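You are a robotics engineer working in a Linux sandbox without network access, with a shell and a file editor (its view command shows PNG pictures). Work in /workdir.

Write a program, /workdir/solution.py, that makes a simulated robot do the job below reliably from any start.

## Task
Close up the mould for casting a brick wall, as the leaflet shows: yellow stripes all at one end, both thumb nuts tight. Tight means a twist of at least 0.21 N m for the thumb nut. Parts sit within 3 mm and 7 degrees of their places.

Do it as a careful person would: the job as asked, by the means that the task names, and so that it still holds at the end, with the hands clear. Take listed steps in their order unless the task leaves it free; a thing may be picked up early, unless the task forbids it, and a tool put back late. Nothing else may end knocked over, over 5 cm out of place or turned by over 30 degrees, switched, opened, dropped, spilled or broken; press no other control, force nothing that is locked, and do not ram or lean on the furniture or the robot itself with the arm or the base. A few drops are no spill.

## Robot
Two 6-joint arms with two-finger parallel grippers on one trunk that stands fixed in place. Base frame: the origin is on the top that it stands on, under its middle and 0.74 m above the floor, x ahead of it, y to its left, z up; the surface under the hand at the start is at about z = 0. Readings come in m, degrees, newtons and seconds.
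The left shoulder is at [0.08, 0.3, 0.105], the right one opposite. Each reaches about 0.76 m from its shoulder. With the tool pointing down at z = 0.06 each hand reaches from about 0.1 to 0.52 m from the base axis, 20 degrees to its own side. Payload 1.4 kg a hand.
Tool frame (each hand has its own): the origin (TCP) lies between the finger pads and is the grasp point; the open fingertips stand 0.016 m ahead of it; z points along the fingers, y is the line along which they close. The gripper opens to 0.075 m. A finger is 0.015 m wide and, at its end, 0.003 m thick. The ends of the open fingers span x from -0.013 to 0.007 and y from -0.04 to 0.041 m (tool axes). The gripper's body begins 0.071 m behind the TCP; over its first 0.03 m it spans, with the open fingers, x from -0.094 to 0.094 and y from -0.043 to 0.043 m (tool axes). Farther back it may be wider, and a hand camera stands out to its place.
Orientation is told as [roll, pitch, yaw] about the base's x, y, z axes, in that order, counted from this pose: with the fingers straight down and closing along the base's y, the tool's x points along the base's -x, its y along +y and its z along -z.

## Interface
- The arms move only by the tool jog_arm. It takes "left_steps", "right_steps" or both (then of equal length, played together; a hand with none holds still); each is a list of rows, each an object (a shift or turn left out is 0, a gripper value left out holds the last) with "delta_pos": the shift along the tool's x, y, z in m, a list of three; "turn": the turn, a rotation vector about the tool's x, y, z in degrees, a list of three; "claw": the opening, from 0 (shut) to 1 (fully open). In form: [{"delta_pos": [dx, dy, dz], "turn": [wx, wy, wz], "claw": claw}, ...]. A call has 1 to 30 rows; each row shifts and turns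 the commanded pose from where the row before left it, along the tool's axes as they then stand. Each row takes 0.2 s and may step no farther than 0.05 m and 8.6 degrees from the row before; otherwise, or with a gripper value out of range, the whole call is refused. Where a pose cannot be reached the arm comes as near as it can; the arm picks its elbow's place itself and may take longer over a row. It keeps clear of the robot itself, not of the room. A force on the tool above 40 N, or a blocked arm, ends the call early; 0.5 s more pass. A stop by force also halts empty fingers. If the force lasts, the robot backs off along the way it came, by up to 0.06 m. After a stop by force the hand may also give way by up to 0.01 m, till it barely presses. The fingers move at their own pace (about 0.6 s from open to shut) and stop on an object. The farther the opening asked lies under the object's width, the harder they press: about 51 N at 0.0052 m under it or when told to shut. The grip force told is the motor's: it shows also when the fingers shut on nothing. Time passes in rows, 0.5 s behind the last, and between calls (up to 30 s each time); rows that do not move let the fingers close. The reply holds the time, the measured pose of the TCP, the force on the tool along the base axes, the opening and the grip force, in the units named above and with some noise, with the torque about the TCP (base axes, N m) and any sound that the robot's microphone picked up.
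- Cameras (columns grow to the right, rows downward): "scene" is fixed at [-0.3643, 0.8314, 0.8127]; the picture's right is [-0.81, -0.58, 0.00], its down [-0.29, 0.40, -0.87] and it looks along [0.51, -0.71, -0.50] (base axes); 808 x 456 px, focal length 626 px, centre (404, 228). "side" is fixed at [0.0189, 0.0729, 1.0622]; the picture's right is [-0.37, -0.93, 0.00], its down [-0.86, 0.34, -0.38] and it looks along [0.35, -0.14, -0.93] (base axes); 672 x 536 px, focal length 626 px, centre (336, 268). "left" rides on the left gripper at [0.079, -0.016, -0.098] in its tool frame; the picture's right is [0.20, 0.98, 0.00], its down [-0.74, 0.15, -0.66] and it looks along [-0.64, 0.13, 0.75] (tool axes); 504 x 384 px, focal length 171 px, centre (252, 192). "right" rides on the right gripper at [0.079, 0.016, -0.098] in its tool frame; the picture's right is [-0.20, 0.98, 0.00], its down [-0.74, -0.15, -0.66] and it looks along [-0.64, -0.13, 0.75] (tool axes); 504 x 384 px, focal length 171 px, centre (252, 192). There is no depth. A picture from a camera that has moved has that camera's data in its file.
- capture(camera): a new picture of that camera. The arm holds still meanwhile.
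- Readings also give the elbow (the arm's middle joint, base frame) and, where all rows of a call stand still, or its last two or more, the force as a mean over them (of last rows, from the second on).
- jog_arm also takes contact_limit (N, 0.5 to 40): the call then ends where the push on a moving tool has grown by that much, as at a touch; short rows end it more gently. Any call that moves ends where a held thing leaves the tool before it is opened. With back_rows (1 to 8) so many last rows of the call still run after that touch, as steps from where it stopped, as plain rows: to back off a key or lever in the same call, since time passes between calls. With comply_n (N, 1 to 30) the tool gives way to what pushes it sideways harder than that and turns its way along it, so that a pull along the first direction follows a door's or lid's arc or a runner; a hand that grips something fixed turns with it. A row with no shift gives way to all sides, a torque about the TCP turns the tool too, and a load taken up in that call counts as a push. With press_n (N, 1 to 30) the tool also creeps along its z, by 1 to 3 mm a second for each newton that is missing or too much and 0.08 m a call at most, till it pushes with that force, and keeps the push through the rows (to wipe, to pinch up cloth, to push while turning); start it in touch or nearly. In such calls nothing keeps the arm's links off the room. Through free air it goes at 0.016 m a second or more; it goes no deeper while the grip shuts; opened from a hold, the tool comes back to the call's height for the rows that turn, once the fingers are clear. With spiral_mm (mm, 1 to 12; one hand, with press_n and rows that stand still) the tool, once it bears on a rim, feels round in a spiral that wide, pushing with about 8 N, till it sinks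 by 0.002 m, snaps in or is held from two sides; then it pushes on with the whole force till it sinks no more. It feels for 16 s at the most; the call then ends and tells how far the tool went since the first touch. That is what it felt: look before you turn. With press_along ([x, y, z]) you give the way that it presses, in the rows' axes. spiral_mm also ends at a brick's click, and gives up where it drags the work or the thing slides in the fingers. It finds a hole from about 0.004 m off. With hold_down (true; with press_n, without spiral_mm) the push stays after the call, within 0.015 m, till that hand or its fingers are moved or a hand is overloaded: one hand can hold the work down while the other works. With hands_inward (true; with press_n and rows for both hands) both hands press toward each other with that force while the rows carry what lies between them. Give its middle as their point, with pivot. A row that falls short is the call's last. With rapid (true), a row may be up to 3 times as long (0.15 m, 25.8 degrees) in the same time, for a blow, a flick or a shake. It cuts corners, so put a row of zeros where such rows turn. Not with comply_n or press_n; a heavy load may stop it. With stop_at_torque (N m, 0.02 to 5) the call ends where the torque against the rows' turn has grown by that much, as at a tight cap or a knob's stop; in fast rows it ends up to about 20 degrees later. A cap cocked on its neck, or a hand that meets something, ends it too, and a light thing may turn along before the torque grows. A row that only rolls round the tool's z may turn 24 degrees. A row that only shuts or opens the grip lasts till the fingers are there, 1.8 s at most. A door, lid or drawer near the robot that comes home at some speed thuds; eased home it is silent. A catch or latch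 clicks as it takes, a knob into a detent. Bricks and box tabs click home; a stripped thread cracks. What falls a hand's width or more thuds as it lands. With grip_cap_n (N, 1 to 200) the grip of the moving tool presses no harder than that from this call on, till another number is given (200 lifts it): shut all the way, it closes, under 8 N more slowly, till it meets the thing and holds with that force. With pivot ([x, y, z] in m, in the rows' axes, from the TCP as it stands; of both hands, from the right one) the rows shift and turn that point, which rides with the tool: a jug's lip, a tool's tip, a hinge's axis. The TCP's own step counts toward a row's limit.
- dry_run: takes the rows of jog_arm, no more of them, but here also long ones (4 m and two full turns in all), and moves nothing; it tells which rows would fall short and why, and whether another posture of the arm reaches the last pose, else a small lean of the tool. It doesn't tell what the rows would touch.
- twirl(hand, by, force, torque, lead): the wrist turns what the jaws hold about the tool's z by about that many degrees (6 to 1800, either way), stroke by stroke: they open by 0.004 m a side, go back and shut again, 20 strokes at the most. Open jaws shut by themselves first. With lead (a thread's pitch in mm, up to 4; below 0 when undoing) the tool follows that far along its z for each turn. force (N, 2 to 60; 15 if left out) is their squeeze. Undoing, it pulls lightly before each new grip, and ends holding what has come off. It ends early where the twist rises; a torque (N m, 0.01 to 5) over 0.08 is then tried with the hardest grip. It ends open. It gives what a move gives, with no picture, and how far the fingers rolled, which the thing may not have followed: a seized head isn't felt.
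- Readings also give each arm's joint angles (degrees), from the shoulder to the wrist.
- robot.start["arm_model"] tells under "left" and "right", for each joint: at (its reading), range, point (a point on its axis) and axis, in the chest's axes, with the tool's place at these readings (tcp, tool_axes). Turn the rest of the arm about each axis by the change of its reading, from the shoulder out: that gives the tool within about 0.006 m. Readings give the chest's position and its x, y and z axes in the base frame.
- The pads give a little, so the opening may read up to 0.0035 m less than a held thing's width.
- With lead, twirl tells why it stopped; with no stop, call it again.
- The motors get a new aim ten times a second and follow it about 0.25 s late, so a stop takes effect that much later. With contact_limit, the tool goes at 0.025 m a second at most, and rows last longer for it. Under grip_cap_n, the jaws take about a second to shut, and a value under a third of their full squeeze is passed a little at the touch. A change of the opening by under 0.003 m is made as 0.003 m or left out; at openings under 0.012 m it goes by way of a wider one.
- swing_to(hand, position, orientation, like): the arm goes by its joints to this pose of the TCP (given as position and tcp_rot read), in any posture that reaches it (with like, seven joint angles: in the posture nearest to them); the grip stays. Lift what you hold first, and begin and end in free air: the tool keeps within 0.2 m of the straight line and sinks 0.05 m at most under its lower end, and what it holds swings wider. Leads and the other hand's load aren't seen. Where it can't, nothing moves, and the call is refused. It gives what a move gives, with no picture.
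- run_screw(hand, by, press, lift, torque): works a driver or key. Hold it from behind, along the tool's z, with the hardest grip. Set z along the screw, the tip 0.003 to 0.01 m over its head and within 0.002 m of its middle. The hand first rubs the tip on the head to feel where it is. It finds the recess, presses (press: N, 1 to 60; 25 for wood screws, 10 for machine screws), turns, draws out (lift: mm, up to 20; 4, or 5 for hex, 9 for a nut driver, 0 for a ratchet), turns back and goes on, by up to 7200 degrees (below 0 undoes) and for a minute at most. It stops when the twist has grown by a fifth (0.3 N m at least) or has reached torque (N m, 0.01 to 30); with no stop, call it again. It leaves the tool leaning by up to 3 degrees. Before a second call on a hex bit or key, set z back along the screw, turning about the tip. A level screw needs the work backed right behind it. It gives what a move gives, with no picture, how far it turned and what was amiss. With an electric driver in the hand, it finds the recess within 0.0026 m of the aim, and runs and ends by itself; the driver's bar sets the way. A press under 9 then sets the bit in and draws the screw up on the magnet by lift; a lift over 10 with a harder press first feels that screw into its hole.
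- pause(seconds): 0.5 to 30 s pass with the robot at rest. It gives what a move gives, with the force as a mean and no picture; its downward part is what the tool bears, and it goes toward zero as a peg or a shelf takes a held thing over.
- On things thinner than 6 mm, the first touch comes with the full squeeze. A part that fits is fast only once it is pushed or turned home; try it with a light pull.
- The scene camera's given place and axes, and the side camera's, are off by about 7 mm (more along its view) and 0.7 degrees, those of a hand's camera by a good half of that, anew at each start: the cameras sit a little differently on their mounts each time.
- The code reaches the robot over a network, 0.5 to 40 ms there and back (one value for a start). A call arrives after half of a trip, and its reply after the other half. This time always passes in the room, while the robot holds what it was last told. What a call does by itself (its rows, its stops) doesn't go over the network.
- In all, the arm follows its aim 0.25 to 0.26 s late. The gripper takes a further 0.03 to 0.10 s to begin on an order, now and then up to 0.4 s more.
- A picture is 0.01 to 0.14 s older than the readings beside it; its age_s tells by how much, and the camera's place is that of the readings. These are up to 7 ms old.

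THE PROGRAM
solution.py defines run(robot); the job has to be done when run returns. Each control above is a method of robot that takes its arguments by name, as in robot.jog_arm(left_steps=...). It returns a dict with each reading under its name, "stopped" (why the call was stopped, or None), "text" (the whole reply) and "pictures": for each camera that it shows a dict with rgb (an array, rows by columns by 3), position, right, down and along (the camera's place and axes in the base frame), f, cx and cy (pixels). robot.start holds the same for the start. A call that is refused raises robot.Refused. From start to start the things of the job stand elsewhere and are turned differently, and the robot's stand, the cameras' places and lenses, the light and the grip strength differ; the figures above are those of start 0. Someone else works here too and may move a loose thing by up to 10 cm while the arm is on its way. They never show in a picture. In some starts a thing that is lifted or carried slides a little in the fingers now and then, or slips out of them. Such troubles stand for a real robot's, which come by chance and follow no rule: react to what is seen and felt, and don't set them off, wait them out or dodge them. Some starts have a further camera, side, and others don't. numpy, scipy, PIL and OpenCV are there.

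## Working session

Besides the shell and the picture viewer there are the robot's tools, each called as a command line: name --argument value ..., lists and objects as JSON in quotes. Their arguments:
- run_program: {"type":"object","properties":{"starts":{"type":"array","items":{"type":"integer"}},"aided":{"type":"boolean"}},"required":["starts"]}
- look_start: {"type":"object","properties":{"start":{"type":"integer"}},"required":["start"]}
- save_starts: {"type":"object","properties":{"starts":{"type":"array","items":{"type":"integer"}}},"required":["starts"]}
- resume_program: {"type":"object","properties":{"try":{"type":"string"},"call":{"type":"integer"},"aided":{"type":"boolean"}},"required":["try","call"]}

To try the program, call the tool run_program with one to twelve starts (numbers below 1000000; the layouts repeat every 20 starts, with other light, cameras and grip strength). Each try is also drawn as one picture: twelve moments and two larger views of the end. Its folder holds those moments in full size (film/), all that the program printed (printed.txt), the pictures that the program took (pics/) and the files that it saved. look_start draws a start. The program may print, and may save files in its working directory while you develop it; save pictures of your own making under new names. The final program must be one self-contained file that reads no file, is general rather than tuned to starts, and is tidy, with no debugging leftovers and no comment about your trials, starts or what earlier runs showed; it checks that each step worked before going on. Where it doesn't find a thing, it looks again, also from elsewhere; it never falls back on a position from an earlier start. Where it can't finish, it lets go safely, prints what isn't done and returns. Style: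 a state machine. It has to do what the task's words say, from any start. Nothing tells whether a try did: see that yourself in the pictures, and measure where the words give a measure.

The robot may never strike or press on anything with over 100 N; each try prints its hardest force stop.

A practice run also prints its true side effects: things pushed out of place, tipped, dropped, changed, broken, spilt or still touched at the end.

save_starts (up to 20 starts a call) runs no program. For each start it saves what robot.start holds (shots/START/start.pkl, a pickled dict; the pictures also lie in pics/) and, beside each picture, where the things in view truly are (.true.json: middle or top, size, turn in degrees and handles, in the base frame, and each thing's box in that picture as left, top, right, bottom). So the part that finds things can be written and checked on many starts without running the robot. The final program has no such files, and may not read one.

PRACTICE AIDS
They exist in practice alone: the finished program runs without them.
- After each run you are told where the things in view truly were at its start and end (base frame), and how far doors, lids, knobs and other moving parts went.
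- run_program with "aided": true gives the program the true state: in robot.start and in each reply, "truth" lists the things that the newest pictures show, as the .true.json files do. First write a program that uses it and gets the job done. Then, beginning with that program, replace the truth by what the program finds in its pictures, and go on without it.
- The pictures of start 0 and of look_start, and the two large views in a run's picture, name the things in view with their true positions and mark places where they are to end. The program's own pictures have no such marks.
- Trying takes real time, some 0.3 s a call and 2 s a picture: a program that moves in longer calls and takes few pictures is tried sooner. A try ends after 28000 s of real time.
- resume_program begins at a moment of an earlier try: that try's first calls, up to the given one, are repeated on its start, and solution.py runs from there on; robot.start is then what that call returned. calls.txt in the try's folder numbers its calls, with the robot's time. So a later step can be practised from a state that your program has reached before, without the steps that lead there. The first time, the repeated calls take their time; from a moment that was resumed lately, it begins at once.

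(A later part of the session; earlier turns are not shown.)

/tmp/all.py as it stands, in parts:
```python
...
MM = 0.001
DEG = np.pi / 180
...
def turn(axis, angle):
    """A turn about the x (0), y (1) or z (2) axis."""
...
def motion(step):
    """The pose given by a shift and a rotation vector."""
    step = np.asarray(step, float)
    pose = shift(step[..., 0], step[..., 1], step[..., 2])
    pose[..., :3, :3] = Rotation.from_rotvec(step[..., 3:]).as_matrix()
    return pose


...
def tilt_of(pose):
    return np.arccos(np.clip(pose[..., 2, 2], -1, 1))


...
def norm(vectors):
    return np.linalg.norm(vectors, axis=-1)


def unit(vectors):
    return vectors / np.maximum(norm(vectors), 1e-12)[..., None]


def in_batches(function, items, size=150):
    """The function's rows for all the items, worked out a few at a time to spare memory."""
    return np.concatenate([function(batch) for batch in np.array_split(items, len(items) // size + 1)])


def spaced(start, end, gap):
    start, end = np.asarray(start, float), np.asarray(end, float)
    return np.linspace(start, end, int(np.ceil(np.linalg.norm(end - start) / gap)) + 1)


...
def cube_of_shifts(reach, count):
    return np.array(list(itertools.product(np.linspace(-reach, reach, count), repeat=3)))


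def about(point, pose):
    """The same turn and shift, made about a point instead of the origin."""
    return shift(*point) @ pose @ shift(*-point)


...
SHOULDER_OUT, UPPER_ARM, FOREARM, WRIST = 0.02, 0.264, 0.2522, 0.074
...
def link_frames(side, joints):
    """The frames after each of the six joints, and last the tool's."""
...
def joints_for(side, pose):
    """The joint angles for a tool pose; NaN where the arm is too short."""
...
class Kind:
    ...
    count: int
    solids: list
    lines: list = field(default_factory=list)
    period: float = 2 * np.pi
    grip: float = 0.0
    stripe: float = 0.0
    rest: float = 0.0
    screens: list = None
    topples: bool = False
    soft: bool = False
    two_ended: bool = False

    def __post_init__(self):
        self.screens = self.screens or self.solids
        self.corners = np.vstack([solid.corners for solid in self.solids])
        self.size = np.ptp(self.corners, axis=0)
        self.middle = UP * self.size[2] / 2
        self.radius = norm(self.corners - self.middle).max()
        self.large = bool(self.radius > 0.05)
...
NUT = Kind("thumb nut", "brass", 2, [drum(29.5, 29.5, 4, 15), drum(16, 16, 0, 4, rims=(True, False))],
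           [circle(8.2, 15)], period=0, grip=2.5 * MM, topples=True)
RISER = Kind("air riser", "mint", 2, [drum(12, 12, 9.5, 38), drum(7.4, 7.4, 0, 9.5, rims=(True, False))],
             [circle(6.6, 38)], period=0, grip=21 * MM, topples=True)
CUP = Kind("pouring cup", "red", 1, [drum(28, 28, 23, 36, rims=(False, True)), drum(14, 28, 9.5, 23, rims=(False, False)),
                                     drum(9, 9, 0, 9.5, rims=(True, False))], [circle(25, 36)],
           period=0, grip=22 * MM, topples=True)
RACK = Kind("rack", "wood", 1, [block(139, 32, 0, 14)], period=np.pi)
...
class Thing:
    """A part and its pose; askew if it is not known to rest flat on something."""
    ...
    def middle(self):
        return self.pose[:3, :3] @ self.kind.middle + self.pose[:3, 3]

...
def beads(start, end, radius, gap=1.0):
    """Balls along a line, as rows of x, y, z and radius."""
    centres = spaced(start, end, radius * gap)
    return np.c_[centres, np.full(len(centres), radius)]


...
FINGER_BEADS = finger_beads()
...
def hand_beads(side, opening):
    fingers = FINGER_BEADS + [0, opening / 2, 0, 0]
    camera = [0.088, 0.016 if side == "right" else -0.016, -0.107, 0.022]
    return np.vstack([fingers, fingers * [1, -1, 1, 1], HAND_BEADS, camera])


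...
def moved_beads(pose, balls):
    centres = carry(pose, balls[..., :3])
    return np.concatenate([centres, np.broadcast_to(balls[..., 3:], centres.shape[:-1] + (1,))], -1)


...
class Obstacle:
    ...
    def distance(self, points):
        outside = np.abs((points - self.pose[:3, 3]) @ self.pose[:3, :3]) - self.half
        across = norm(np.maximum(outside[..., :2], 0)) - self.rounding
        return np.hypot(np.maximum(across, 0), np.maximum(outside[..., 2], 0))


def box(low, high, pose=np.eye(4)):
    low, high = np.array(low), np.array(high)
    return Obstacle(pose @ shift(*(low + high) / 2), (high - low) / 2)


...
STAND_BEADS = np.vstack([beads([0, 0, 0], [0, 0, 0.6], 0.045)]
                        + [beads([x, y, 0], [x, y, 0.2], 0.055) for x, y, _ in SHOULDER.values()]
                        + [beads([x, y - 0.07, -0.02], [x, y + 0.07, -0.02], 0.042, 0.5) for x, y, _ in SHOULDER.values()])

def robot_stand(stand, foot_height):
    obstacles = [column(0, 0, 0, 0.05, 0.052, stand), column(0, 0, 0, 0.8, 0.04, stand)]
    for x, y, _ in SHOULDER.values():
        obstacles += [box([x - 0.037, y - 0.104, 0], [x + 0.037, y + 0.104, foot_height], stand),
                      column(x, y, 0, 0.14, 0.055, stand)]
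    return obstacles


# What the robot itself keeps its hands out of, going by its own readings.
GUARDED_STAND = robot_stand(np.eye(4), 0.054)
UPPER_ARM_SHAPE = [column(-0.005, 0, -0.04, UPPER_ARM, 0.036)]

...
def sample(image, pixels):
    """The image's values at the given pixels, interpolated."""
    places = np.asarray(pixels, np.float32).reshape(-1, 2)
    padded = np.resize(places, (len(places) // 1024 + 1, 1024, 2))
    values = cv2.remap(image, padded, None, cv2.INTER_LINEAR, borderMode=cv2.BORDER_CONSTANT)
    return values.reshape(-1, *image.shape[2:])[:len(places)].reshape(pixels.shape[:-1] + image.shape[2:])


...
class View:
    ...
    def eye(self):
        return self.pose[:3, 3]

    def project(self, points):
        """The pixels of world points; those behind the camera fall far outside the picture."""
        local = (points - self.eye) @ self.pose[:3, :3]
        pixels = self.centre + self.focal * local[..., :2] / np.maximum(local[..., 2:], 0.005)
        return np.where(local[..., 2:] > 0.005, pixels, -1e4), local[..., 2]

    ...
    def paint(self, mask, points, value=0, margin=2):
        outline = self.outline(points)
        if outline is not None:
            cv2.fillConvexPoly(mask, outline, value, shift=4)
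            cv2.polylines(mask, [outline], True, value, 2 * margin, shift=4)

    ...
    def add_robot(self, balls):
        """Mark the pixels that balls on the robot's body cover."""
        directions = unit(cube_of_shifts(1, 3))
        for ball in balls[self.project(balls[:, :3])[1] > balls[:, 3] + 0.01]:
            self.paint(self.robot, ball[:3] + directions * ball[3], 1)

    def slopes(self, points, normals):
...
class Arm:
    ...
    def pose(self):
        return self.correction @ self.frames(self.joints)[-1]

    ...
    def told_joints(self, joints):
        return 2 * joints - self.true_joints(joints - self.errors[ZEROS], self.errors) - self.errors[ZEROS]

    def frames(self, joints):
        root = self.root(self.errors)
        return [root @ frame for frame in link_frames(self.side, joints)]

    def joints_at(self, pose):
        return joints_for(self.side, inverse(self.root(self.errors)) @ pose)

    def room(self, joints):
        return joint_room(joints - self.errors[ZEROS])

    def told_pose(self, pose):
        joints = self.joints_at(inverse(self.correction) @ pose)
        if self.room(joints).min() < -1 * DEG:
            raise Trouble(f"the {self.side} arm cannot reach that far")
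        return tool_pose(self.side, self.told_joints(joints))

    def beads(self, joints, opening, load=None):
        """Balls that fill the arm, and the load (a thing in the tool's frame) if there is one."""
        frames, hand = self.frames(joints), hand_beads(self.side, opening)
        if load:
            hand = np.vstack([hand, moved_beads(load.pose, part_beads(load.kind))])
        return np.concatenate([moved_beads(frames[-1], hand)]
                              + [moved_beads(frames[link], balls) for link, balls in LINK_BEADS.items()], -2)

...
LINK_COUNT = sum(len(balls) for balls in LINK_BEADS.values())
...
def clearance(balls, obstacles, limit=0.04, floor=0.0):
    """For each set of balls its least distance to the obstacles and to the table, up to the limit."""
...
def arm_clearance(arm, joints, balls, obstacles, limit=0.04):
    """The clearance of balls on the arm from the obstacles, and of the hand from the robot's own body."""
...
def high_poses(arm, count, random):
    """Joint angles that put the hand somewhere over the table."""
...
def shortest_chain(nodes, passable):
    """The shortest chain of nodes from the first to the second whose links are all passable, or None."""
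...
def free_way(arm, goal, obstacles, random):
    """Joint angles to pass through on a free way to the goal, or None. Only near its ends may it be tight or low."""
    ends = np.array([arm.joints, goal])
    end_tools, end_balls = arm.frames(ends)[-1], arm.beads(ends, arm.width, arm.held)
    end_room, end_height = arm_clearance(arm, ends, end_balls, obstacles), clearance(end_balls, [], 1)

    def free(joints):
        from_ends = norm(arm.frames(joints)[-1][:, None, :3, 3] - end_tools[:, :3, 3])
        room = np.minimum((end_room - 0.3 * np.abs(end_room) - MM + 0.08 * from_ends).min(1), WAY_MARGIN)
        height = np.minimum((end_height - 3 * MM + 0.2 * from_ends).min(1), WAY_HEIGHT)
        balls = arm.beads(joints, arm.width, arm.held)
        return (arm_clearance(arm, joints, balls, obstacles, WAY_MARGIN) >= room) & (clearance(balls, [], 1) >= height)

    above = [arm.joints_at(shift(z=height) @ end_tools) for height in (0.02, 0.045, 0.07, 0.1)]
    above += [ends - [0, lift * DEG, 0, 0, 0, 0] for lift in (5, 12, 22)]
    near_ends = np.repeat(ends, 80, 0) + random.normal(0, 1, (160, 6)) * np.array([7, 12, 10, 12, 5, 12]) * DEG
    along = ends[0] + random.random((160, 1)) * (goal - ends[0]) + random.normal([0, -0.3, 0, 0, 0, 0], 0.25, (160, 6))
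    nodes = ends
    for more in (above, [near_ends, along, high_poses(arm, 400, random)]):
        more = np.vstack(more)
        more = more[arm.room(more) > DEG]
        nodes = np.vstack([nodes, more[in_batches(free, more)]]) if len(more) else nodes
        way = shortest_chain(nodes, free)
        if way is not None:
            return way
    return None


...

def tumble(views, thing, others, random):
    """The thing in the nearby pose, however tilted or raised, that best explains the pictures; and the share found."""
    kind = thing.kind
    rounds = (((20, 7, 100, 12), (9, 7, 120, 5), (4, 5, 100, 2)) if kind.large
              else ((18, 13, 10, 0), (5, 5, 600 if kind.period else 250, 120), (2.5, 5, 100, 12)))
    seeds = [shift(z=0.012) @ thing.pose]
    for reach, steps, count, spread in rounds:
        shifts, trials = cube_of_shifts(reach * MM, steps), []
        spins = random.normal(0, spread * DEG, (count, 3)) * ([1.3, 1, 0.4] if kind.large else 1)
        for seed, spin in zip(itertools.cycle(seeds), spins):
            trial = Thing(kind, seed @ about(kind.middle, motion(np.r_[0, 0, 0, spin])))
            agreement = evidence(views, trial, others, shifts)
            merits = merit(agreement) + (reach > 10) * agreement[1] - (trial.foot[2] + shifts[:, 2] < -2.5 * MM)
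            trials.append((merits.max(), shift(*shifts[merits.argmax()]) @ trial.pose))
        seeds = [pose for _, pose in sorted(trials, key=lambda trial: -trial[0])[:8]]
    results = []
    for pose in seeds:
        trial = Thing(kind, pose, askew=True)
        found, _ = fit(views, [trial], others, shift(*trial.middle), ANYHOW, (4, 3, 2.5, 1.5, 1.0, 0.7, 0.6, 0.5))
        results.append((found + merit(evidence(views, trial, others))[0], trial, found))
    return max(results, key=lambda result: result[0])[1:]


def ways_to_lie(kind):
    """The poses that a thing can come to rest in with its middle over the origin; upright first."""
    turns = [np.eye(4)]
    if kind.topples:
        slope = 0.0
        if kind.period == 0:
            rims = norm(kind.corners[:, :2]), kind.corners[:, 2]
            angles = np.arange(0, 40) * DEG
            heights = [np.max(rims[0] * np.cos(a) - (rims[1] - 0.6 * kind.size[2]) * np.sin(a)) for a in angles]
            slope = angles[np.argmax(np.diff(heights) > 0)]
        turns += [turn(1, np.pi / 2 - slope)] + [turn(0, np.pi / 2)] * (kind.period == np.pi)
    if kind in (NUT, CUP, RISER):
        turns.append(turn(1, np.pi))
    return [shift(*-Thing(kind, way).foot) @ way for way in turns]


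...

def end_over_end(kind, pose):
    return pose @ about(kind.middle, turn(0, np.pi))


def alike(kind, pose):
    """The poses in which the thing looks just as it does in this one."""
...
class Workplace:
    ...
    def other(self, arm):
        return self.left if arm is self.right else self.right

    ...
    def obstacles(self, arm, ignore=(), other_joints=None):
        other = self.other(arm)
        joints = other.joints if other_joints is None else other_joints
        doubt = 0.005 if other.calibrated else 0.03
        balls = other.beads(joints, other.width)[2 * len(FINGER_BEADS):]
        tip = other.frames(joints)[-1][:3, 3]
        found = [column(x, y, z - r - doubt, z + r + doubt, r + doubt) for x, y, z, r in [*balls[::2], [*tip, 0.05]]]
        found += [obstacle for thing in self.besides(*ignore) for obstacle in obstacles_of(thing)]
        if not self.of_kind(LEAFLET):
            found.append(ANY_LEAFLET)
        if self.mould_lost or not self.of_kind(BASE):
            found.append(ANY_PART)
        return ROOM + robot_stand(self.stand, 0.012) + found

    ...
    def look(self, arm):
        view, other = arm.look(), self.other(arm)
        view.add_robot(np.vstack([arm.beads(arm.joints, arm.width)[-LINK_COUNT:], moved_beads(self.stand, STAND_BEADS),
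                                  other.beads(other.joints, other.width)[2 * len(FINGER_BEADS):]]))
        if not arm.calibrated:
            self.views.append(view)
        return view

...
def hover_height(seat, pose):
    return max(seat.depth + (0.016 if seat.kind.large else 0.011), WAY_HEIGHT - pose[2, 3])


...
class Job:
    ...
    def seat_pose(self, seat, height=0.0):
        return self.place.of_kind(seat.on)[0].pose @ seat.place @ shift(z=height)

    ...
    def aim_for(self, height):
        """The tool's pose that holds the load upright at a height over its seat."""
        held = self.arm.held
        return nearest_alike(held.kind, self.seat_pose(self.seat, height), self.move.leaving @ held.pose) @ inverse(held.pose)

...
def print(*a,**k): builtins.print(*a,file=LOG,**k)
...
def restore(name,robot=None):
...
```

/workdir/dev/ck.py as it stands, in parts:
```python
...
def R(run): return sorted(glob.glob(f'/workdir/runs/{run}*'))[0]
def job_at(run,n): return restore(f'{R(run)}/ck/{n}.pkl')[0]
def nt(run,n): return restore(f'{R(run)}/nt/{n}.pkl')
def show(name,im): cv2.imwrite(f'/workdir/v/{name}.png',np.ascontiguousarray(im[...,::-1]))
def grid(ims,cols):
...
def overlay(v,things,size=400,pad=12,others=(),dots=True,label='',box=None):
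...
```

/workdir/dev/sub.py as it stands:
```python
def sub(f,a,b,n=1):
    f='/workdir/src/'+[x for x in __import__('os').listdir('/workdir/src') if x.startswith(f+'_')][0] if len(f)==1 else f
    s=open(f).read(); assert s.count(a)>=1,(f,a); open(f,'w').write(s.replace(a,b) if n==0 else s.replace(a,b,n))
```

```bash
cd /workdir && export OMP_NUM_THREADS=1 OPENBLAS_NUM_THREADS=1 && cat > dev/t3.py <<'E'
exec(open('/workdir/dev/ck.py').read())
import time
job=job_at('029_start133',115); pl=job.place; arm=job.arm
goal=arm.joints_at(job.aim_for(hover_height(job.seat,job.seat_pose(job.seat))))
obs=pl.obstacles(arm)
print(arm.joints/DEG,goal/DEG)
for m in (16,12,9,6):
    WAY_MARGIN=m*MM; t=time.time()
    print(m,[None if w is None else len(w) for w in [free_way(arm,goal,obs,pl.random) for _ in range(4)]],time.time()-t)
E
python3 dev/t3.py; grep -n -A3 'body' runs/029_start135/log.txt | cut -c1-260 | head -20
```

```text
[131.97 -11.43 131.36  72.28  97.39 -32.01] [ 20.32   8.65 113.89  72.61  83.74  21.81]
16 [None, None, None, None] 20.270302295684814
12 [None, None, None, None] 20.28119444847107
9 [None, None, None, None] 18.80009889602661
6 [None, None, None, None] 19.532909154891968
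37:   [reach] 106 arm can: row 7 (row 7: the arm would meet the robot's body; short by 0.004 m and 0.0 degrees) [75 74 73 71 70 68 66 65 64] [79 79 79 79 79 79 79 79 79]
38:   [text] 106 right hand out of reach, approached as far as the arm can: row 7 (row 7: the arm would meet the robot's body; short by 0.004 m and 0.0 degrees)
39:   [reach] 107 arm can: row 2 (row 2: the arm would meet the robot's body; short by 0.005 m and 0.0 degrees) [67 65 64] [79 79 79]
40:   [reach] 108 arm can: row 2 (row 2: the arm would meet the robot's body; short by 0.006 m and 0.0 degrees) [67 65 64] [79 79 79]
41-  at grasp [ 3.0 -0.9 -9.1 -0.0  0.0 -0.1] [-0.2 -0.2  0.2]
42-Trouble: the fingers missed the window core.
43-[109 235s] recover
--
57:   [reach] 247 arm can: row 14 (row 14: the arm would meet the robot's body; short by 0.005 m and 2.0 degrees) [43 45 46 48 50 52 52 53 57 61 65 69 73 77 81 82 82 81 81 81 80 80 79 79 79 78 78] [96 95 94 93 91 90 90 89 87 84 81 79 76 73 71 70 71 73 77 80 83
58:   [reach] 249 arm can: row 2 (row 2: the arm would meet the robot's body; short by 0.011 m and 6.0 degrees) [75 74 72 70 68 67 65 63 61 59 57 55 53 51 50 48 46 45 45 44 43 43 42 41] [ 75  77  79  81  83  86  88  90  93  95  97  99 102 104 107 109 111 111 1
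59-  confirm 244 window core [-281.5 -105.2   35.4] 0.10 0.21 -> 0.24 0.31 True 110 T[ 240.5 -313.8  -22.4] 0
60-  confirm 252 window core [-169.9 -315.9    7.1] 0.14 0.11 -> 0.25 0.20 True 161 T[ 128.9 -103.1    5.9] 0
61-  searched [-280.0 -650.0  400.0   80.0] ['window core']
```

```bash
cd /workdir && export OMP_NUM_THREADS=1 OPENBLAS_NUM_THREADS=1 && cat > dev/t3.py <<'E'
exec(open('/workdir/dev/ck.py').read())
job=job_at('029_start133',115); pl=job.place; arm=job.arm
goal=arm.joints_at(job.aim_for(hover_height(job.seat,job.seat_pose(job.seat))))
obs=pl.obstacles(arm)
def who(j):
    b=arm.beads(j,arm.width,arm.held); d=np.array([(o.distance(b[:,:3])-b[:,3]) for o in obs]); i,k=np.unravel_index(d.argmin(),d.shape)
    return round(d.min()*1000), i, len(obs), (inverse(pl.stand)@obs[i].pose)[:3,3].round(3), k, len(b), (inverse(arm.frames(j)[-1])@np.r_[b[k,:3],1])[:3].round(3)
print(inverse(pl.stand)@arm.pose, arm.held.pose[:3,3])
for j in spaced(arm.joints,goal,8*DEG): print((j/DEG).round(), *who(j))
E
python3 dev/t3.py; grep -n 'Trouble\|==\|carry\|lay_aside\|put_down\|lower$' runs/029_start133/log.txt | head -40 | cut -c1-100
```

```text
[[ 0.93 -0.26  0.25  0.01]
 [-0.25 -0.97 -0.07 -0.18]
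 [ 0.26  0.00 -0.97  0.07]
 [ 0.00  0.00  0.00  1.00]] [-0.01  0.00  0.03]
[132.00 -11.00 131.00  72.00  97.00 -32.00] 34 8 66 [ 0.06 -0.30  0.01] 127 310 [-0.00  0.00  0.02]
[125.00 -10.00 130.00  72.00  97.00 -29.00] 35 8 66 [ 0.06 -0.30  0.01] 127 310 [-0.00  0.00  0.02]
[118.00  -9.00 129.00  72.00  96.00 -25.00] 9 5 66 [0.00 0.00 0.40] 307 310 [-0.10 -0.03 -0.17]
[111.00  -8.00 128.00  72.00  95.00 -22.00] -25 5 66 [0.00 0.00 0.40] 307 310 [-0.11 -0.03 -0.17]
[104.00  -6.00 127.00  72.00  94.00 -19.00] -42 5 66 [0.00 0.00 0.40] 307 310 [-0.11 -0.02 -0.17]
[ 97.00  -5.00 126.00  72.00  93.00 -15.00] -42 5 66 [0.00 0.00 0.40] 307 310 [-0.11 -0.02 -0.17]
[ 90.00  -4.00 125.00  72.00  92.00 -12.00] -25 5 66 [0.00 0.00 0.40] 307 310 [-0.11 -0.01 -0.17]
[ 83.00  -3.00 124.00  72.00  91.00  -8.00] 11 5 66 [0.00 0.00 0.40] 307 310 [-0.11 -0.01 -0.17]
[ 76.00  -1.00 123.00  72.00  91.00  -5.00] 41 5 66 [0.00 0.00 0.40] 108 310 [-0.08  0.03 -0.09]
[ 69.00  -0.00 122.00  72.00  90.00  -2.00] 50 9 66 [ 0.06 -0.30  0.07] 122 310 [ 0.09  0.02 -0.11]
[ 62.00   1.00 120.00  72.00  89.00   2.00] 49 37 66 [ 0.23 -0.14  0.05] 89 310 [-0.05 -0.02 -0.05]
[ 55.00   2.00 119.00  73.00  88.00   5.00] 26 37 66 [ 0.23 -0.14  0.05] 89 310 [-0.05 -0.02 -0.05]
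[ 48.00   4.00 118.00  73.00  87.00   8.00] 11 37 66 [ 0.23 -0.14  0.05] 89 310 [-0.05 -0.02 -0.05]
[ 41.00   5.00 117.00  73.00  86.00  12.00] 13 37 66 [ 0.23 -0.14  0.05] 36 310 [-0.03  0.02 -0.03]
[ 34.00   6.00 116.00  73.00  85.00  15.00] 4 37 66 [ 0.23 -0.14  0.05] 32 310 [-0.03  0.01 -0.03]
[ 27.00   7.00 115.00  73.00  85.00  18.00] 15 62 66 [ 0.20 -0.23  0.02] 127 310 [-0.00  0.00  0.02]
[ 20.00   9.00 114.00  73.00  84.00  22.00] 18 63 66 [ 0.25 -0.23  0.02] 129 310 [-0.01  0.00  0.02]
10:== lower mould half right 0.2 lean 8 
17:[96 289s] carry
30:== window core right 0.7 lean 15 
37:[115 318s] carry
38:Trouble: the right arm found no free way.
40:[116 332s] carry
41:Trouble: the right arm found no free way.
43:[117 342s] lay_aside
44:[117 342s] put_down
45:Trouble: the right arm found no free way.
47:[117 342s] lay_aside
48:[117 342s] put_down
49:Trouble: the right arm found no free way.
51:[117 342s] lay_aside
52:[117 342s] put_down
53:Trouble: the right arm found no free way.
55:[117 342s] lower
62:== window core right 1.1 lean 22 
69:[147 443s] carry
70:Trouble: the right arm found no free way.
72:[148 456s] carry
73:Trouble: the right arm found no free way.
75:[148 456s] lay_aside
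76:[148 456s] put_down
77:Trouble: the right arm found no free way.
79:[148 456s] lay_aside
80:[148 456s] put_down
81:Trouble: the right arm found no free way.
83:[148 456s] lay_aside
84:[148 456s] put_down
85:Trouble: the right arm found no free way.
87:[148 456s] lower
94:== window core right 3.3 lean 8 
101:[178 562s] carry
115:== vent core right 0.1 lean 0 
122:[199 594s] carry
136:== window core right 1.1 lean 15 
143:[219 620s] carry
157:== door core right 2.6 lean 0 
164:[237 648s] carry
```

```bash
cd /workdir && export OMP_NUM_THREADS=1 OPENBLAS_NUM_THREADS=1 && cat > dev/t3.py <<'E'
exec(open('/workdir/dev/ck.py').read())
job=job_at('029_start133',115); pl=job.place; arm=job.arm
obs=pl.obstacles(arm); rng=np.random.default_rng(0)
J=rng.uniform([0,-60,40,-40,70,-115],[0,20,175,88,110,115],(6000,6))*DEG
ok=np.ones(len(J),bool)
for h in (85,93,101,109,117):
    K=J[ok]+[h*DEG,0,0,0,0,0]
    ok[ok]=in_batches(lambda s:arm_clearance(arm,s,arm.beads(s,arm.width,arm.held),obs,.02),K)>.016
T=arm.frames(J[ok])[-1]; print(ok.mean()); o=np.argsort(T[:,2,3])
print(np.c_[J[ok]/DEG,T[:,2,3]*1000,180-tilt_of(T)/DEG][o][::len(o)//25].round())
E
python3 dev/t3.py
```

```text
0.17766666666666667
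[[   0.00  -40.00  144.00   63.00   88.00   54.00   69.00   14.00]
 [   0.00  -45.00  129.00   70.00  109.00   72.00  153.00   33.00]
 [   0.00  -41.00  120.00   59.00   99.00  -23.00  212.00   44.00]
 [   0.00  -37.00  102.00   87.00   70.00 -111.00  270.00   35.00]
 [   0.00  -57.00  116.00   60.00   78.00   97.00  324.00   63.00]
 [   0.00  -57.00   88.00   78.00  110.00   36.00  377.00   73.00]
 [   0.00  -40.00   87.00   62.00  106.00   84.00  437.00   73.00]
 [   0.00  -44.00   67.00   78.00   96.00  -67.00  485.00   81.00]
 [   0.00  -33.00   49.00   86.00   92.00  -77.00  518.00   79.00]
 [   0.00  -49.00   95.00   33.00   91.00  -92.00  543.00  102.00]
 [   0.00  -57.00  125.00  -34.00  110.00   15.00  570.00  143.00]
 [   0.00  -36.00   49.00   75.00  103.00  103.00  590.00   93.00]
 [   0.00  -43.00   58.00   65.00  100.00  111.00  608.00  101.00]
 [   0.00  -30.00   64.00   35.00  103.00  -37.00  625.00  112.00]
 [   0.00  -52.00  106.00  -23.00   81.00  -19.00  649.00  149.00]
 [   0.00  -40.00   84.00    4.00  100.00   38.00  667.00  133.00]
 [   0.00  -35.00   72.00   14.00   85.00  -36.00  682.00  131.00]
 [   0.00  -37.00   57.00   38.00   74.00  115.00  699.00  121.00]
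 [   0.00  -21.00   47.00   30.00  110.00  -85.00  719.00  123.00]
 [   0.00  -44.00   85.00  -23.00  105.00   -8.00  730.00  158.00]
 [   0.00  -50.00   84.00  -31.00   98.00  -11.00  745.00  172.00]
 [   0.00  -35.00   50.00   13.00   79.00   28.00  760.00  151.00]
 [   0.00  -25.00   54.00   -0.00  100.00  -27.00  777.00  151.00]
 [   0.00  -18.00   63.00  -20.00   74.00  -73.00  791.00  152.00]
 [   0.00  -38.00   51.00  -24.00   97.00   50.00  806.00  167.00]
 [   0.00  -25.00   46.00  -16.00   74.00  -38.00  831.00  163.00]]
```

```bash
cd /workdir && export OMP_NUM_THREADS=1 OPENBLAS_NUM_THREADS=1 && grep -l "robot's body" runs/02[3-9]*/log.txt; cat > dev/t3.py <<'E'
exec(open('/workdir/dev/ck.py').read())
def who(arm,told,width):
    fr=link_frames(arm.side,told); hb=hand_beads(arm.side,width); out=[]
    for name,b,obs in (('up',moved_beads(inverse(fr[1])@fr[-1],hb),UPPER_ARM_SHAPE),('stand',moved_beads(fr[-1],hb),GUARDED_STAND)):
        d=np.array([(o.distance(b[:,:3])-b[:,3]) for o in obs]); i,k=np.unravel_index(d.argmin(),d.shape)
        out.append(f'{name} {d.min()*1000:.1f} obs{i} bead{hb[k]*1000} at{b[k,:3]*1000}')
    return (told/DEG).round(),*out
job=job_at('029_start135',109); arm=job.arm
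print(*who(arm,joints_for(arm.side,arm.reading),arm.width),sep='\n')
job=job_at('029_start135',105); arm=job.arm
print(*who(arm,joints_for(arm.side,arm.told_pose(job.move.taking)),arm.width),sep='\n')
for n in (248,250,251):
  try:
    v=nt('029_start135',n)
  except Exception as e: pass
views=restore(R('029_start135')+'/kp/244.pkl')[0]+restore(R('029_start135')+'/kp/252.pkl')[0]
for v in views: print(v.path[-8:],v.arm.side,*who(v.arm,v.told,.03))
E
python3 dev/t3.py; sed -n 57,58p runs/029_start135/log.txt | cut -c1-400; sed -n 244,250p runs/029_start135/calls.txt | cut -c1-200
```

```text
runs/026_start0/log.txt
runs/029_start135/log.txt
[-64.00  -3.00 141.00  67.00  80.00  16.00]
up 16.3 obs0 bead[  88.00   16.00 -107.00   22.00] at[35.09 62.58 60.63]
stand 4.1 obs4 bead[-34.82 -25.87 -46.11  11.02] at[ 111.86 -404.79   56.55]
[-63.00  -2.00 143.00  64.00  79.00  17.00]
up 16.0 obs0 bead[  88.00   16.00 -107.00   22.00] at[32.62 63.75 51.93]
stand 2.2 obs4 bead[-16.15 -25.87 -46.11  11.02] at[ 110.16 -386.31   55.51]
/244.png right [75.00  1.00 94.00 81.00 80.00 22.00] up 108.3 obs0 bead[  88.00   16.00 -107.00   22.00] at[144.18  73.44 174.01] stand 24.3 obs1 bead[ -6.00  30.00 -88.00  19.00] at[ 75.99 -34.15 261.44]
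/246.png right [102.00 -47.00 144.00  43.00  97.00  53.00] up 76.9 obs0 bead[ -6.00 -30.00 -88.00  19.00] at[126.66   3.11 -46.27] stand 29.4 obs1 bead[-83.60  28.00 -60.44  13.00] at[ 37.67 -73.33 209.05]
/248.png right [127.00  -9.00  87.00  76.00  74.00  42.00] up 158.6 obs0 bead[  70.00    0.00 -125.00   16.00] at[187.91  84.59 223.52] stand 49.3 obs1 bead[-78.00 -30.00 -88.00  19.00] at[-89.90 -60.35 333.32]
/250.png right [126.00  -9.00  87.00  76.00  74.00  41.00] up 157.8 obs0 bead[  70.00    0.00 -125.00   16.00] at[187.26  83.91 223.47] stand 48.7 obs1 bead[-78.00 -30.00 -88.00  19.00] at[-90.18 -58.89 332.41]
/252.png right [ 91.00 -50.00 140.00  51.00  75.00  32.00] up 64.2 obs0 bead[  70.00    0.00 -125.00   16.00] at[88.94 68.40 35.97] stand 40.7 obs1 bead[-83.60  28.00 -60.44  13.00] at[ 26.31 -89.89 228.38]
/254.png right [ 75.00 -18.00 126.00  73.00 102.00  76.00] up 90.7 obs0 bead[  3.80 -19.52  -4.18   4.52] at[125.61   5.73 -49.20] stand 44.0 obs1 bead[  88.00   16.00 -107.00   22.00] at[  -8.20 -105.73  178.06]
/257.png right [120.00 -28.00 125.00  71.00  94.00 -47.00] up 80.2 obs0 bead[  88.00   16.00 -107.00   22.00] at[100.90 -88.87  76.77] stand 57.3 obs1 bead[-60.00 -30.00 -88.00  19.00] at[ -32.94 -111.50  225.21]
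/259.png right [ 49.00 -46.00 136.00  68.00  83.00 -65.00] up 54.2 obs0 bead[  3.22  24.02 -34.39   9.02] at[ 92.71 -16.33 -44.82] stand 42.4 obs5 bead[  1.60  28.00 -60.44  13.00] at[ 140.05 -232.08  163.89]
   [reach] 247 arm can: row 14 (row 14: the arm would meet the robot's body; short by 0.005 m and 2.0 degrees) [43 45 46 48 50 52 52 53 57 61 65 69 73 77 81 82 82 81 81 81 80 80 79 79 79 78 78] [96 95 94 93 91 90 90 89 87 84 81 79 76 73 71 70 71 73 77 80 83 86 89 92 96 98 99]
   [reach] 249 arm can: row 2 (row 2: the arm would meet the robot's body; short by 0.011 m and 6.0 degrees) [75 74 72 70 68 67 65 63 61 59 57 55 53 51 50 48 46 45 45 44 43 43 42 41] [ 75  77  79  81  83  86  88  90  93  95  97  99 102 104 107 109 111 111 111 110 109 109 108 107]
244 613.8 s capture
245 636.9 s jog_arm
246 636.9 s capture
247 646.8 s jog_arm
248 646.8 s capture
249 648.7 s jog_arm
250 648.8 s capture
```

```bash
cd /workdir && export OMP_NUM_THREADS=1 OPENBLAS_NUM_THREADS=1 && cat dev/k.py; grep -n 'confirm' runs/029_start135/log.txt runs/029_start126/log.txt | cut -c1-170; cat > dev/t3.py <<'E'
exec(open('/workdir/dev/ck.py').read())
ims=[]
for run,n in (('029_start135',122),('029_start135',338),('029_start126',283)):
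    views,tag,before,others,thing=restore(f'{R(run)}/kp/{n}.pkl')
    for v in views[:4]: ims.append(overlay(v,[thing],size=250,pad=22,others=others,label=f'{n}'))
    ims+= [ims[0]*0]*(-len(ims)%4)
show('a',grid(ims,4))
E
python3 dev/t3.py
```

```text
exec(open('/workdir/dev/ck.py').read())
ims=[]
for n in sys.argv[2:]:
    views,tag,before,others,thing=restore(f'{R(sys.argv[1])}/kp/{n}.pkl')
    ims+=[overlay(v,[thing],size=300,pad=22,others=others,label=f'{n} {thing.kind.name}') for v in views[:4]]
show('a',grid(ims,4))
runs/029_start135/log.txt:5:  confirm /77 window core [ -40.9 -418.2   12.5] 0.67 0.62 -> 0.67 0.62 False 0 T[-0.1 -0.8  0.5] 0
runs/029_start135/log.txt:46:  confirm 122 window core [ -39.3 -418.0   12.5] 0.36 0.43 -> 0.36 0.43 False 0 T[-1.7 -1.0  0.5] 0
runs/029_start135/log.txt:47:  confirm 130 window core [ -81.3 -372.2    8.0] 0.21 0.09 -> 0.21 0.09 False 90 T[ 40.3 -46.8   5.0] 0
runs/029_start135/log.txt:49:  confirm 154 window core [-100.8 -216.4   35.5] 0.19 0.40 -> 0.27 0.33 True 150 T[  59.8 -202.6  -22.5] 0
runs/029_start135/log.txt:50:  confirm 162 window core [ 167.8 -632.3    8.0] 0.29 0.19 -> 0.29 0.19 False 90 T[-208.8  213.3    5.0] 0
runs/029_start135/log.txt:51:  confirm 170 window core [ 191.2 -632.2    8.0] 0.32 0.34 -> 0.32 0.34 False 90 T[-232.2  213.2    5.0] 0
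runs/029_start135/log.txt:53:  confirm 198 window core [  84.5 -247.4   20.0] 0.25 0.35 -> 0.25 0.35 False 90 T[50.5 12.4 -7.0] 0
runs/029_start135/log.txt:54:  confirm 206 window core [ 323.1 -552.0    8.0] 0.18 0.29 -> 0.18 0.29 False 90 T[-188.1  317.0    5.0] 0
runs/029_start135/log.txt:56:  confirm 235 window core [103.3  27.4   8.0] 0.20 0.29 -> 0.20 0.29 False 90 T[  31.7 -262.4    5.0] 0
runs/029_start135/log.txt:59:  confirm 244 window core [-281.5 -105.2   35.4] 0.10 0.21 -> 0.24 0.31 True 110 T[ 240.5 -313.8  -22.4] 0
runs/029_start135/log.txt:60:  confirm 252 window core [-169.9 -315.9    7.1] 0.14 0.11 -> 0.25 0.20 True 161 T[ 128.9 -103.1    5.9] 0
runs/029_start135/log.txt:128:  confirm 338 window core [ -40.8 -418.2    9.8] 0.61 0.52 -> 0.70 0.56 True 180 T[-0.2 -0.8  3.2] 0
runs/029_start135/log.txt:137:  confirm 357 window core [ -40.9 -418.4   12.5] 0.71 0.61 -> 0.71 0.61 False 0 T[-0.1 -0.6  0.5] 0
runs/029_start135/log.txt:231:  confirm 463 collar [ 124.4 -443.3    5.0] 0.96 1.07 -> 0.96 1.07 False 0 T[ 0.6 -0.7  0.0] 180
runs/029_start126/log.txt:5:  confirm 131 collar [-103.1 -465.8    5.0] 0.66 0.87 -> 0.66 0.87 False 0 T[ 0.1 -0.2  0.0] 0
runs/029_start126/log.txt:6:  confirm 143 window core [-62.0 -51.9  12.5] 0.69 0.55 -> 0.69 0.55 False 0 T[ 0.0 -0.1  0.5] 0
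runs/029_start126/log.txt:23:  confirm 171 lower mould half [  61.2 -315.6   20.8] 0.48 1.05 -> 0.93 1.42 True 0 T[-0.2 -0.4  0.2] 0
runs/029_start126/log.txt:59:  confirm 236 window core [  50.1 -286.2   30.9] 0.34 0.50 -> 0.86 0.92 True 79 T[-0.1  0.2  0.1] 79
runs/029_start126/log.txt:84:  confirm 283 window core [  62.7 -282.7   27.9] 0.37 0.40 -> 0.85 0.81 True 164 T[ 0.3 -0.3  3.1] 16
runs/029_start126/log.txt:116:  confirm 336 window core [  61.2 -283.2   26.5] 0.57 0.40 -> 0.57 0.40 False 0 T[-0.2 -0.8  0.5] 0
runs/029_start126/log.txt:133:  confirm 388 door core [ 156.1 -234.2   17.6] 0.17 0.06 -> 0.38 0.16 True 113 T[-31.1 -68.8  -4.6] 0
runs/029_start126/log.txt:134:  confirm 404 vent core [ -77.3 -287.7    6.5] 0.76 0.94 -> 0.76 0.94 False 90 T[-0.7 -0.3  0.5] 90
runs/029_start126/log.txt:136:  confirm 448 door core [ 125.5 -302.7   12.5] 0.82 0.87 -> 0.82 0.87 False 0 T[-0.5 -0.3  0.5] 0
runs/029_start126/log.txt:169:  confirm 519 window core [  44.7 -279.8   33.5] 0.60 0.66 -> 0.60 0.66 False 0 T[ 0.3 -0.2  1.5] 0
runs/029_start126/log.txt:201:  confirm 591 vent core [ -77.3 -287.5    6.5] 0.71 0.89 -> 0.71 0.89 False 90 T[-0.7 -0.5  0.5] 90
runs/029_start126/log.txt:210:  confirm 629 vent core [ -77.0 -287.8    6.5] 0.76 0.89 -> 0.76 0.89 False 90 T[-1.0 -0.2  0.5] 90
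runs/029_start126/log.txt:219:  confirm 666 vent core [ -77.2 -287.8    6.5] 0.71 0.88 -> 0.71 0.88 False 90 T[-0.8 -0.2  0.5] 90
runs/029_start126/log.txt:228:  confirm 703 vent core [ -80.0 -286.8    6.5] 0.71 0.89 -> 0.71 0.89 False 90 T[ 2.0 -1.2  0.5] 90
```

View /workdir/v/a.png

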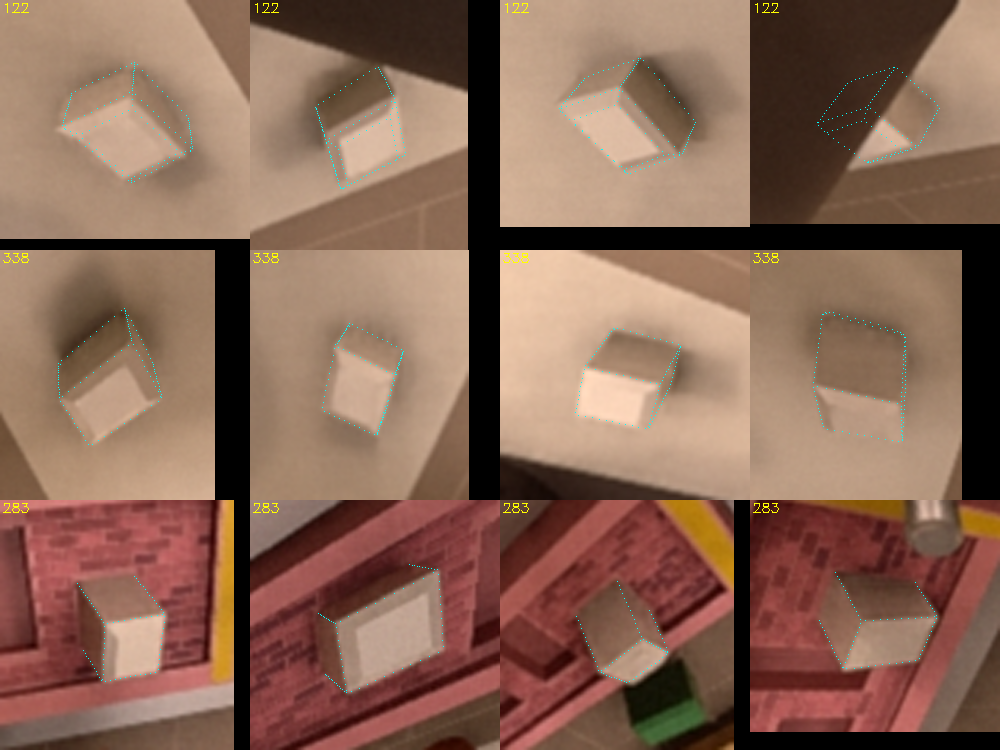

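```bash
cd /workdir && export OMP_NUM_THREADS=1 OPENBLAS_NUM_THREADS=1 && for f in runs/02[3-9]*/log.txt; do awk -v f=$f '/^== /{k=$2" "$3} /released/{ if ($NF>20 && k!~/collar/) print f,k,$0}' $f; done | cut -c1-150; grep -h 'confirm.* core' runs/02[3-9]*/log.txt | awk '$NF>70 && $NF<110' | grep -v 'T\[ *-\?[0-9][0-9]' | cut -c1-120; cat > dev/t3.py <<'E'
exec(open('/workdir/dev/ck.py').read())
views,tag,before,others,thing=restore(f'{R("029_start135")}/kp/122.pkl')
print([sample(v.robot,v.project(thing.middle[None])[0]) for v in views])
show('a',grid([np.uint8(v.rgb*(1-.3*v.robot[...,None]*[0,1,1])) for v in (views[1],views[3])],2))
E
python3 dev/t3.py
```

```text
  confirm 219 window core [ -62.4 -227.6   29.7] 0.42 0.24 -> 0.78 0.79 True 90 T[-0.6 -0.4  0.3] 90
  confirm 236 window core [  50.1 -286.2   30.9] 0.34 0.50 -> 0.86 0.92 True 79 T[-0.1  0.2  0.1] 79
  confirm 404 vent core [ -77.3 -287.7    6.5] 0.76 0.94 -> 0.76 0.94 False 90 T[-0.7 -0.3  0.5] 90
  confirm 591 vent core [ -77.3 -287.5    6.5] 0.71 0.89 -> 0.71 0.89 False 90 T[-0.7 -0.5  0.5] 90
  confirm 629 vent core [ -77.0 -287.8    6.5] 0.76 0.89 -> 0.76 0.89 False 90 T[-1.0 -0.2  0.5] 90
  confirm 666 vent core [ -77.2 -287.8    6.5] 0.71 0.88 -> 0.71 0.88 False 90 T[-0.8 -0.2  0.5] 90
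  confirm 703 vent core [ -80.0 -286.8    6.5] 0.71 0.89 -> 0.71 0.89 False 90 T[ 2.0 -1.2  0.5] 90
  confirm 181 window core [ -43.6 -192.8   32.9] 0.37 0.17 -> 0.86 0.87 True 90 T[-0.4 -1.2  0.1] 90
  confirm 309 window core [ -44.2 -193.0   32.4] 0.57 0.59 -> 0.84 0.85 True 90 T[ 0.2 -1.0  0.6] 90
[array([0], dtype=uint8), array([0], dtype=uint8), array([0], dtype=uint8), array([0], dtype=uint8)]
```

View /workdir/v/a.png

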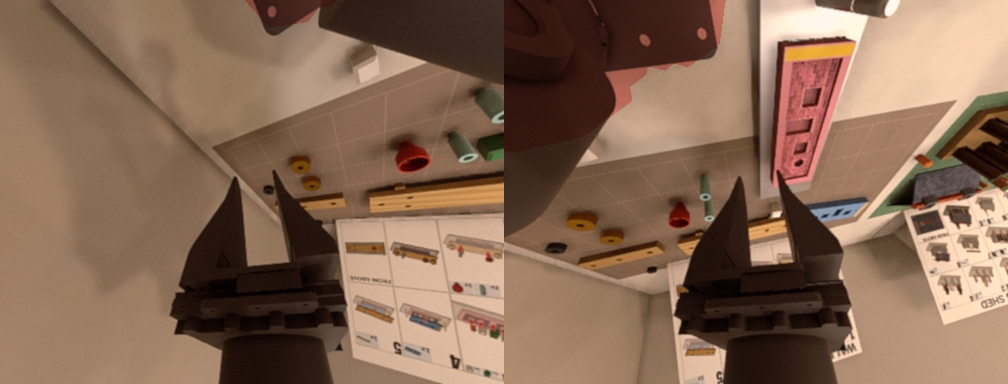

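```bash
cd /workdir && export OMP_NUM_THREADS=1 OPENBLAS_NUM_THREADS=1 && cat > /tmp/e.py <<'E'
exec(open('/workdir/dev/sub.py').read())
sub('c','''        """Mark the pixels that balls on the robot's body cover."""
        directions = unit(cube_of_shifts(1, 3))
        for ball in balls[self.project(balls[:, :3])[1] > balls[:, 3] + 0.01]:
            self.paint(self.robot, ball[:3] + directions * ball[3], 1)
''','''        """Mark the pixels that balls on the robot's body may cover, and rule out those that they surely do."""
        directions = unit(cube_of_shifts(1, 3))
        for ball in balls[norm(balls[:, :3] - self.eye) > balls[:, 3] + 0.03]:
            self.paint(self.robot, ball[:3] + directions * ball[3], 1)
            if ball[2] > 0.08:
                self.paint(self.free, ball[:3] + directions * ball[3] * 0.75)
''')
sub('h','''        view.add_robot(np.vstack([arm.beads(arm.joints, arm.width)[-LINK_COUNT:], moved_beads(self.stand, STAND_BEADS),
                                  other.beads(other.joints, other.width)[2 * len(FINGER_BEADS):]]))
''','''        view.add_robot(np.vstack([moved_beads(arm.frames(arm.joints)[1], UPPER_ARM_BEADS), moved_beads(self.stand, STAND_BEADS),
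                                  other.beads(other.joints, other.width)[2 * len(FINGER_BEADS):]]))
''')
sub('b','''UPPER_ARM_SHAPE = [''','''UPPER_ARM_BEADS = beads([0, 0, 0], [0, 0, UPPER_ARM], 0.042, 0.5)
UPPER_ARM_SHAPE = [''')
sub('b','''def robot_stand(stand, foot_height):''','''def robot_stand(stand, foot_width, foot_height):''')
sub('b','''box([x - 0.037, y - 0.104, 0], [x + 0.037, y + 0.104, foot_height], stand)''','''box([x - foot_width / 2, y - 0.104, 0], [x + foot_width / 2, y + 0.104, foot_height], stand)''')
sub('b','robot_stand(np.eye(4), 0.054)','robot_stand(np.eye(4), 0.08, 0.055)')
sub('h','robot_stand(self.stand, 0.012)','robot_stand(self.stand, 0.074, 0.012)')
sub('b','''    topples: bool = False
''','''    topples: bool = False
    upends: bool = False
''')
sub('b','period=0, grip=2.5 * MM, topples=True)','period=0, grip=2.5 * MM, topples=True, upends=True)')
sub('b','period=0, grip=21 * MM, topples=True)','period=0, grip=21 * MM, topples=True, upends=True)')
sub('b','period=0, grip=22 * MM, topples=True)','period=0, grip=22 * MM, topples=True, upends=True)')
sub('f','if kind in (NUT, CUP, RISER):','if kind.upends:')
sub('f','''            trial = Thing(kind, seed @ about(kind.middle, motion(np.r_[0, 0, 0, spin])))
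''','''            trial = Thing(kind, seed @ about(kind.middle, motion(np.r_[0, 0, 0, spin])))
            if trial.pose[2, 2] < -0.5 and not kind.upends:
                trial.pose = end_over_end(kind, trial.pose)
''')
sub('g','''def end_over_end(kind, pose):
    return pose @ about(kind.middle, turn(0, np.pi))


''','')
sub('f','''def tumble(''','''def end_over_end(kind, pose):
    return pose @ about(kind.middle, turn(0, np.pi))


def tumble(''')
sub('f','''    for pose in seeds:
        trial = Thing(kind, pose, askew=True)''','''    for pose in seeds + [end_over_end(kind, seed) for seed in seeds if abs(seed[2, 2]) < 0.5]:
        trial = Thing(kind, pose, askew=True)''')
sub('e','''    nodes = ends
    for more in (above, [near_ends, along, high_poses(arm, 400, random)]):
        more = np.vstack(more)
        more = more[arm.room(more) > DEG]
        nodes = np.vstack([nodes, more[in_batches(free, more)]]) if len(more) else nodes
        way = shortest_chain(nodes, free)
''','''    drawn_in = random.uniform([0, -52, 100, 55, 85, -60], [0, -35, 135, 86, 95, 60], (20, 6)) * DEG
    swinging = [drawn_in + end * [1, 0, 0, 0, 0, 0] for end in ends]
    for more in ([], [near_ends, along, high_poses(arm, 400, random)], swinging):
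        nodes = np.vstack(above + more)
        nodes = np.vstack([ends, nodes[arm.room(nodes) > DEG]])
        way = shortest_chain(nodes[in_batches(free, nodes) | (np.arange(len(nodes)) < 2)], free)
''')
E
python3 /tmp/e.py; cat > dev/t3.py <<'E'
exec(open('/workdir/dev/ck.py').read())
import time
for n in (115,147):
    job=job_at('029_start133',n); pl=job.place; arm=job.arm
    goal=arm.joints_at(job.aim_for(hover_height(job.seat,job.seat_pose(job.seat))))
    obs=pl.obstacles(arm); t=time.time()
    for _ in range(3):
        w=free_way(arm,goal,obs,pl.random); print(None if w is None else (w/DEG).round().astype(int).tolist(),time.time()-t)
for run,n in (('029_start135',338),('029_start126',283),('029_start126',236),('029_start126',404)):
    views,tag,before,others,thing=restore(f'{R(run)}/kp/{n}.pkl')
    for i in range(2):
        t,f=tumble(views,before,others,np.random.default_rng(i)); print(n,round(f,2),round(tilt_of(t.pose)/DEG),t.middle*1000,t.pose[:3,2])
E
python3 dev/t3.py
```

```text
[[132, -11, 131, 72, 97, -32], [132, -49, 123, 80, 94, -28], [20, 4, 114, 73, 84, 22], [20, 9, 114, 73, 84, 22]] 9.635351657867432
[[132, -11, 131, 72, 97, -32], [132, -41, 114, 79, 87, -12], [20, -13, 114, 73, 84, 22], [20, 9, 114, 73, 84, 22]] 19.00271463394165
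[[132, -11, 131, 72, 97, -32], [132, -50, 123, 81, 88, -54], [20, 4, 114, 73, 84, 22], [20, 9, 114, 73, 84, 22]] 28.443865299224854
None 9.271275281906128
None 19.019556760787964
[[134, -4, 128, 75, 100, -27], [134, -46, 118, 72, 89, -41], [19, -6, 109, 78, 82, 20], [19, 16, 109, 78, 82, 20]] 27.601147174835205
338 0.63 1 [ -40.80 -418.17   12.76] [0.01 0.01 1.00]
338 0.63 1 [ -40.79 -418.18   12.77] [0.01 0.01 1.00]
283 0.77 17 [  63.40 -282.50   30.47] [0.28 0.03 0.96]
283 0.77 16 [  63.41 -282.52   30.46] [0.28 0.03 0.96]
236 0.86 79 [  50.05 -286.20   30.87] [-0.59 -0.79  0.19]
236 0.86 79 [  50.03 -286.23   30.88] [-0.59 -0.79  0.19]
404 0.8 93 [ -77.44 -287.53    6.89] [ 0.96 -0.29 -0.05]
404 0.81 93 [ -77.46 -287.42    6.92] [ 0.95 -0.29 -0.06]
```

```bash
cd /workdir && export OMP_NUM_THREADS=1 OPENBLAS_NUM_THREADS=1 && cat > dev/t3.py <<'E'
exec(open('/workdir/dev/ck.py').read())
job=job_at('029_start133',147); pl=job.place; arm=job.arm
goal=arm.joints_at(job.aim_for(hover_height(job.seat,job.seat_pose(job.seat))))
obs=pl.obstacles(arm)
def parts(arm,j,balls,obs):
    true, told = arm.frames(j), link_frames(arm.side, arm.told_joints(j))
    hand = moved_beads(inverse(true[-1]), balls[..., :-LINK_COUNT, :])
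    return np.array([clearance(moved_beads(inverse(f[1]) @ f[-1], hand), UPPER_ARM_SHAPE, .1, -1) for f in (true, told)]+[clearance(moved_beads(told[-1], hand), GUARDED_STAND, .1, -1),clearance(balls,obs,.1)]).T*1000
W=np.vstack([spaced(arm.joints,np.array([134,-46,118,72,89,-41])*DEG,8*DEG),spaced(np.array([134,-46,118,72,89,-41])*DEG,np.array([19, -6, 109, 78, 82, 20])*DEG,8*DEG)])
print(np.c_[W/DEG,parts(arm,W,arm.beads(W,arm.width,arm.held),obs)].round().astype(int))
_sc=shortest_chain
def shortest_chain(nodes,p):
    L=[]
    def q(j):
        r=p(j)
        if not r.all(): L.append((round(j[0,0]/DEG),round(j[0,1]/DEG),round(j[-1,0]/DEG),round(j[-1,1]/DEG)))
        return r
    w=_sc(nodes,q); print(len(nodes),len(L),w is None, L[::12]); return w
free_way(arm,goal,obs,pl.random)
E
python3 dev/t3.py
```

```text
[[134  -4 128  75 100 -27  32  25   9  35]
 [134 -11 126  74  98 -29  39  33  29  56]
 [134 -18 125  74  96 -31  47  41  51  58]
 [134 -25 123  73  94 -34  55  49  67  52]
 [134 -32 121  73  93 -36  64  57  73  44]
 [134 -39 120  72  91 -39  72  65  79  35]
 [134 -46 118  72  89 -41  81  74  86  26]
 [134 -46 118  72  89 -41  81  74  86  26]
 [128 -44 118  72  89 -38  74  68  84  29]
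 [121 -42 117  73  88 -34  68  62  83  31]
 [115 -39 116  73  88 -31  62  57  66  34]
 [108 -37 116  73  87 -27  57  53  48  36]
 [102 -35 116  74  87 -24  53  49  36  26]
 [ 96 -33 115  74  87 -21  49  47  34  18]
 [ 89 -30 114  74  86 -17  47  45  32  19]
 [ 83 -28 114  75  86 -14  45  45  36  29]
 [ 76 -26 114  75  86 -11  45  45  48  42]
 [ 70 -24 113  75  85  -7  45  47  66  52]
 [ 64 -22 112  76  85  -4  47  50  89  54]
 [ 57 -19 112  76  84   0  50  53  92  56]
 [ 51 -17 112  76  84   3  53  58  96  58]
 [ 45 -15 111  77  84   6  58  63 100  59]
 [ 38 -13 110  77  83  10  63  69 100  51]
 [ 32 -10 110  77  83  13  69  76 100  46]
 [ 25  -8 110  78  82  17  76  83 100  47]
 [ 19  -6 109  78  82  20  83  90 100  56]]
11 30 True [(134, -4, 19, 16), (134, -7, 19, 11), (134, -7, 19, -6)]
222 150 True [(134, -4, 68, -5), (134, -4, 61, 7), (134, -4, 41, -7), (134, -4, 76, -21), (128, -5, 71, -4), (127, -14, 49, 3), (128, -5, 68, -5), (134, -4, 51, -13), (132, 3, 57, 0), (134, -7, 65, 14), (134, -4, 75, 14), (127, -3, 74, 10), (128, -5, 63, -9)]
48 150 True [(134, -4, 19, 16), (134, -7, 19, 11), (134, -7, 19, -6), (134, -4, 134, -37), (134, -35, 19, 11), (134, -35, 19, 14), (134, -37, 19, 14), (134, -9, 134, -41), (134, -4, 19, -40), (134, -9, 19, -37), (134, -36, 19, -6), (134, -49, 19, 16), (134, -7, 19, -35)]
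```

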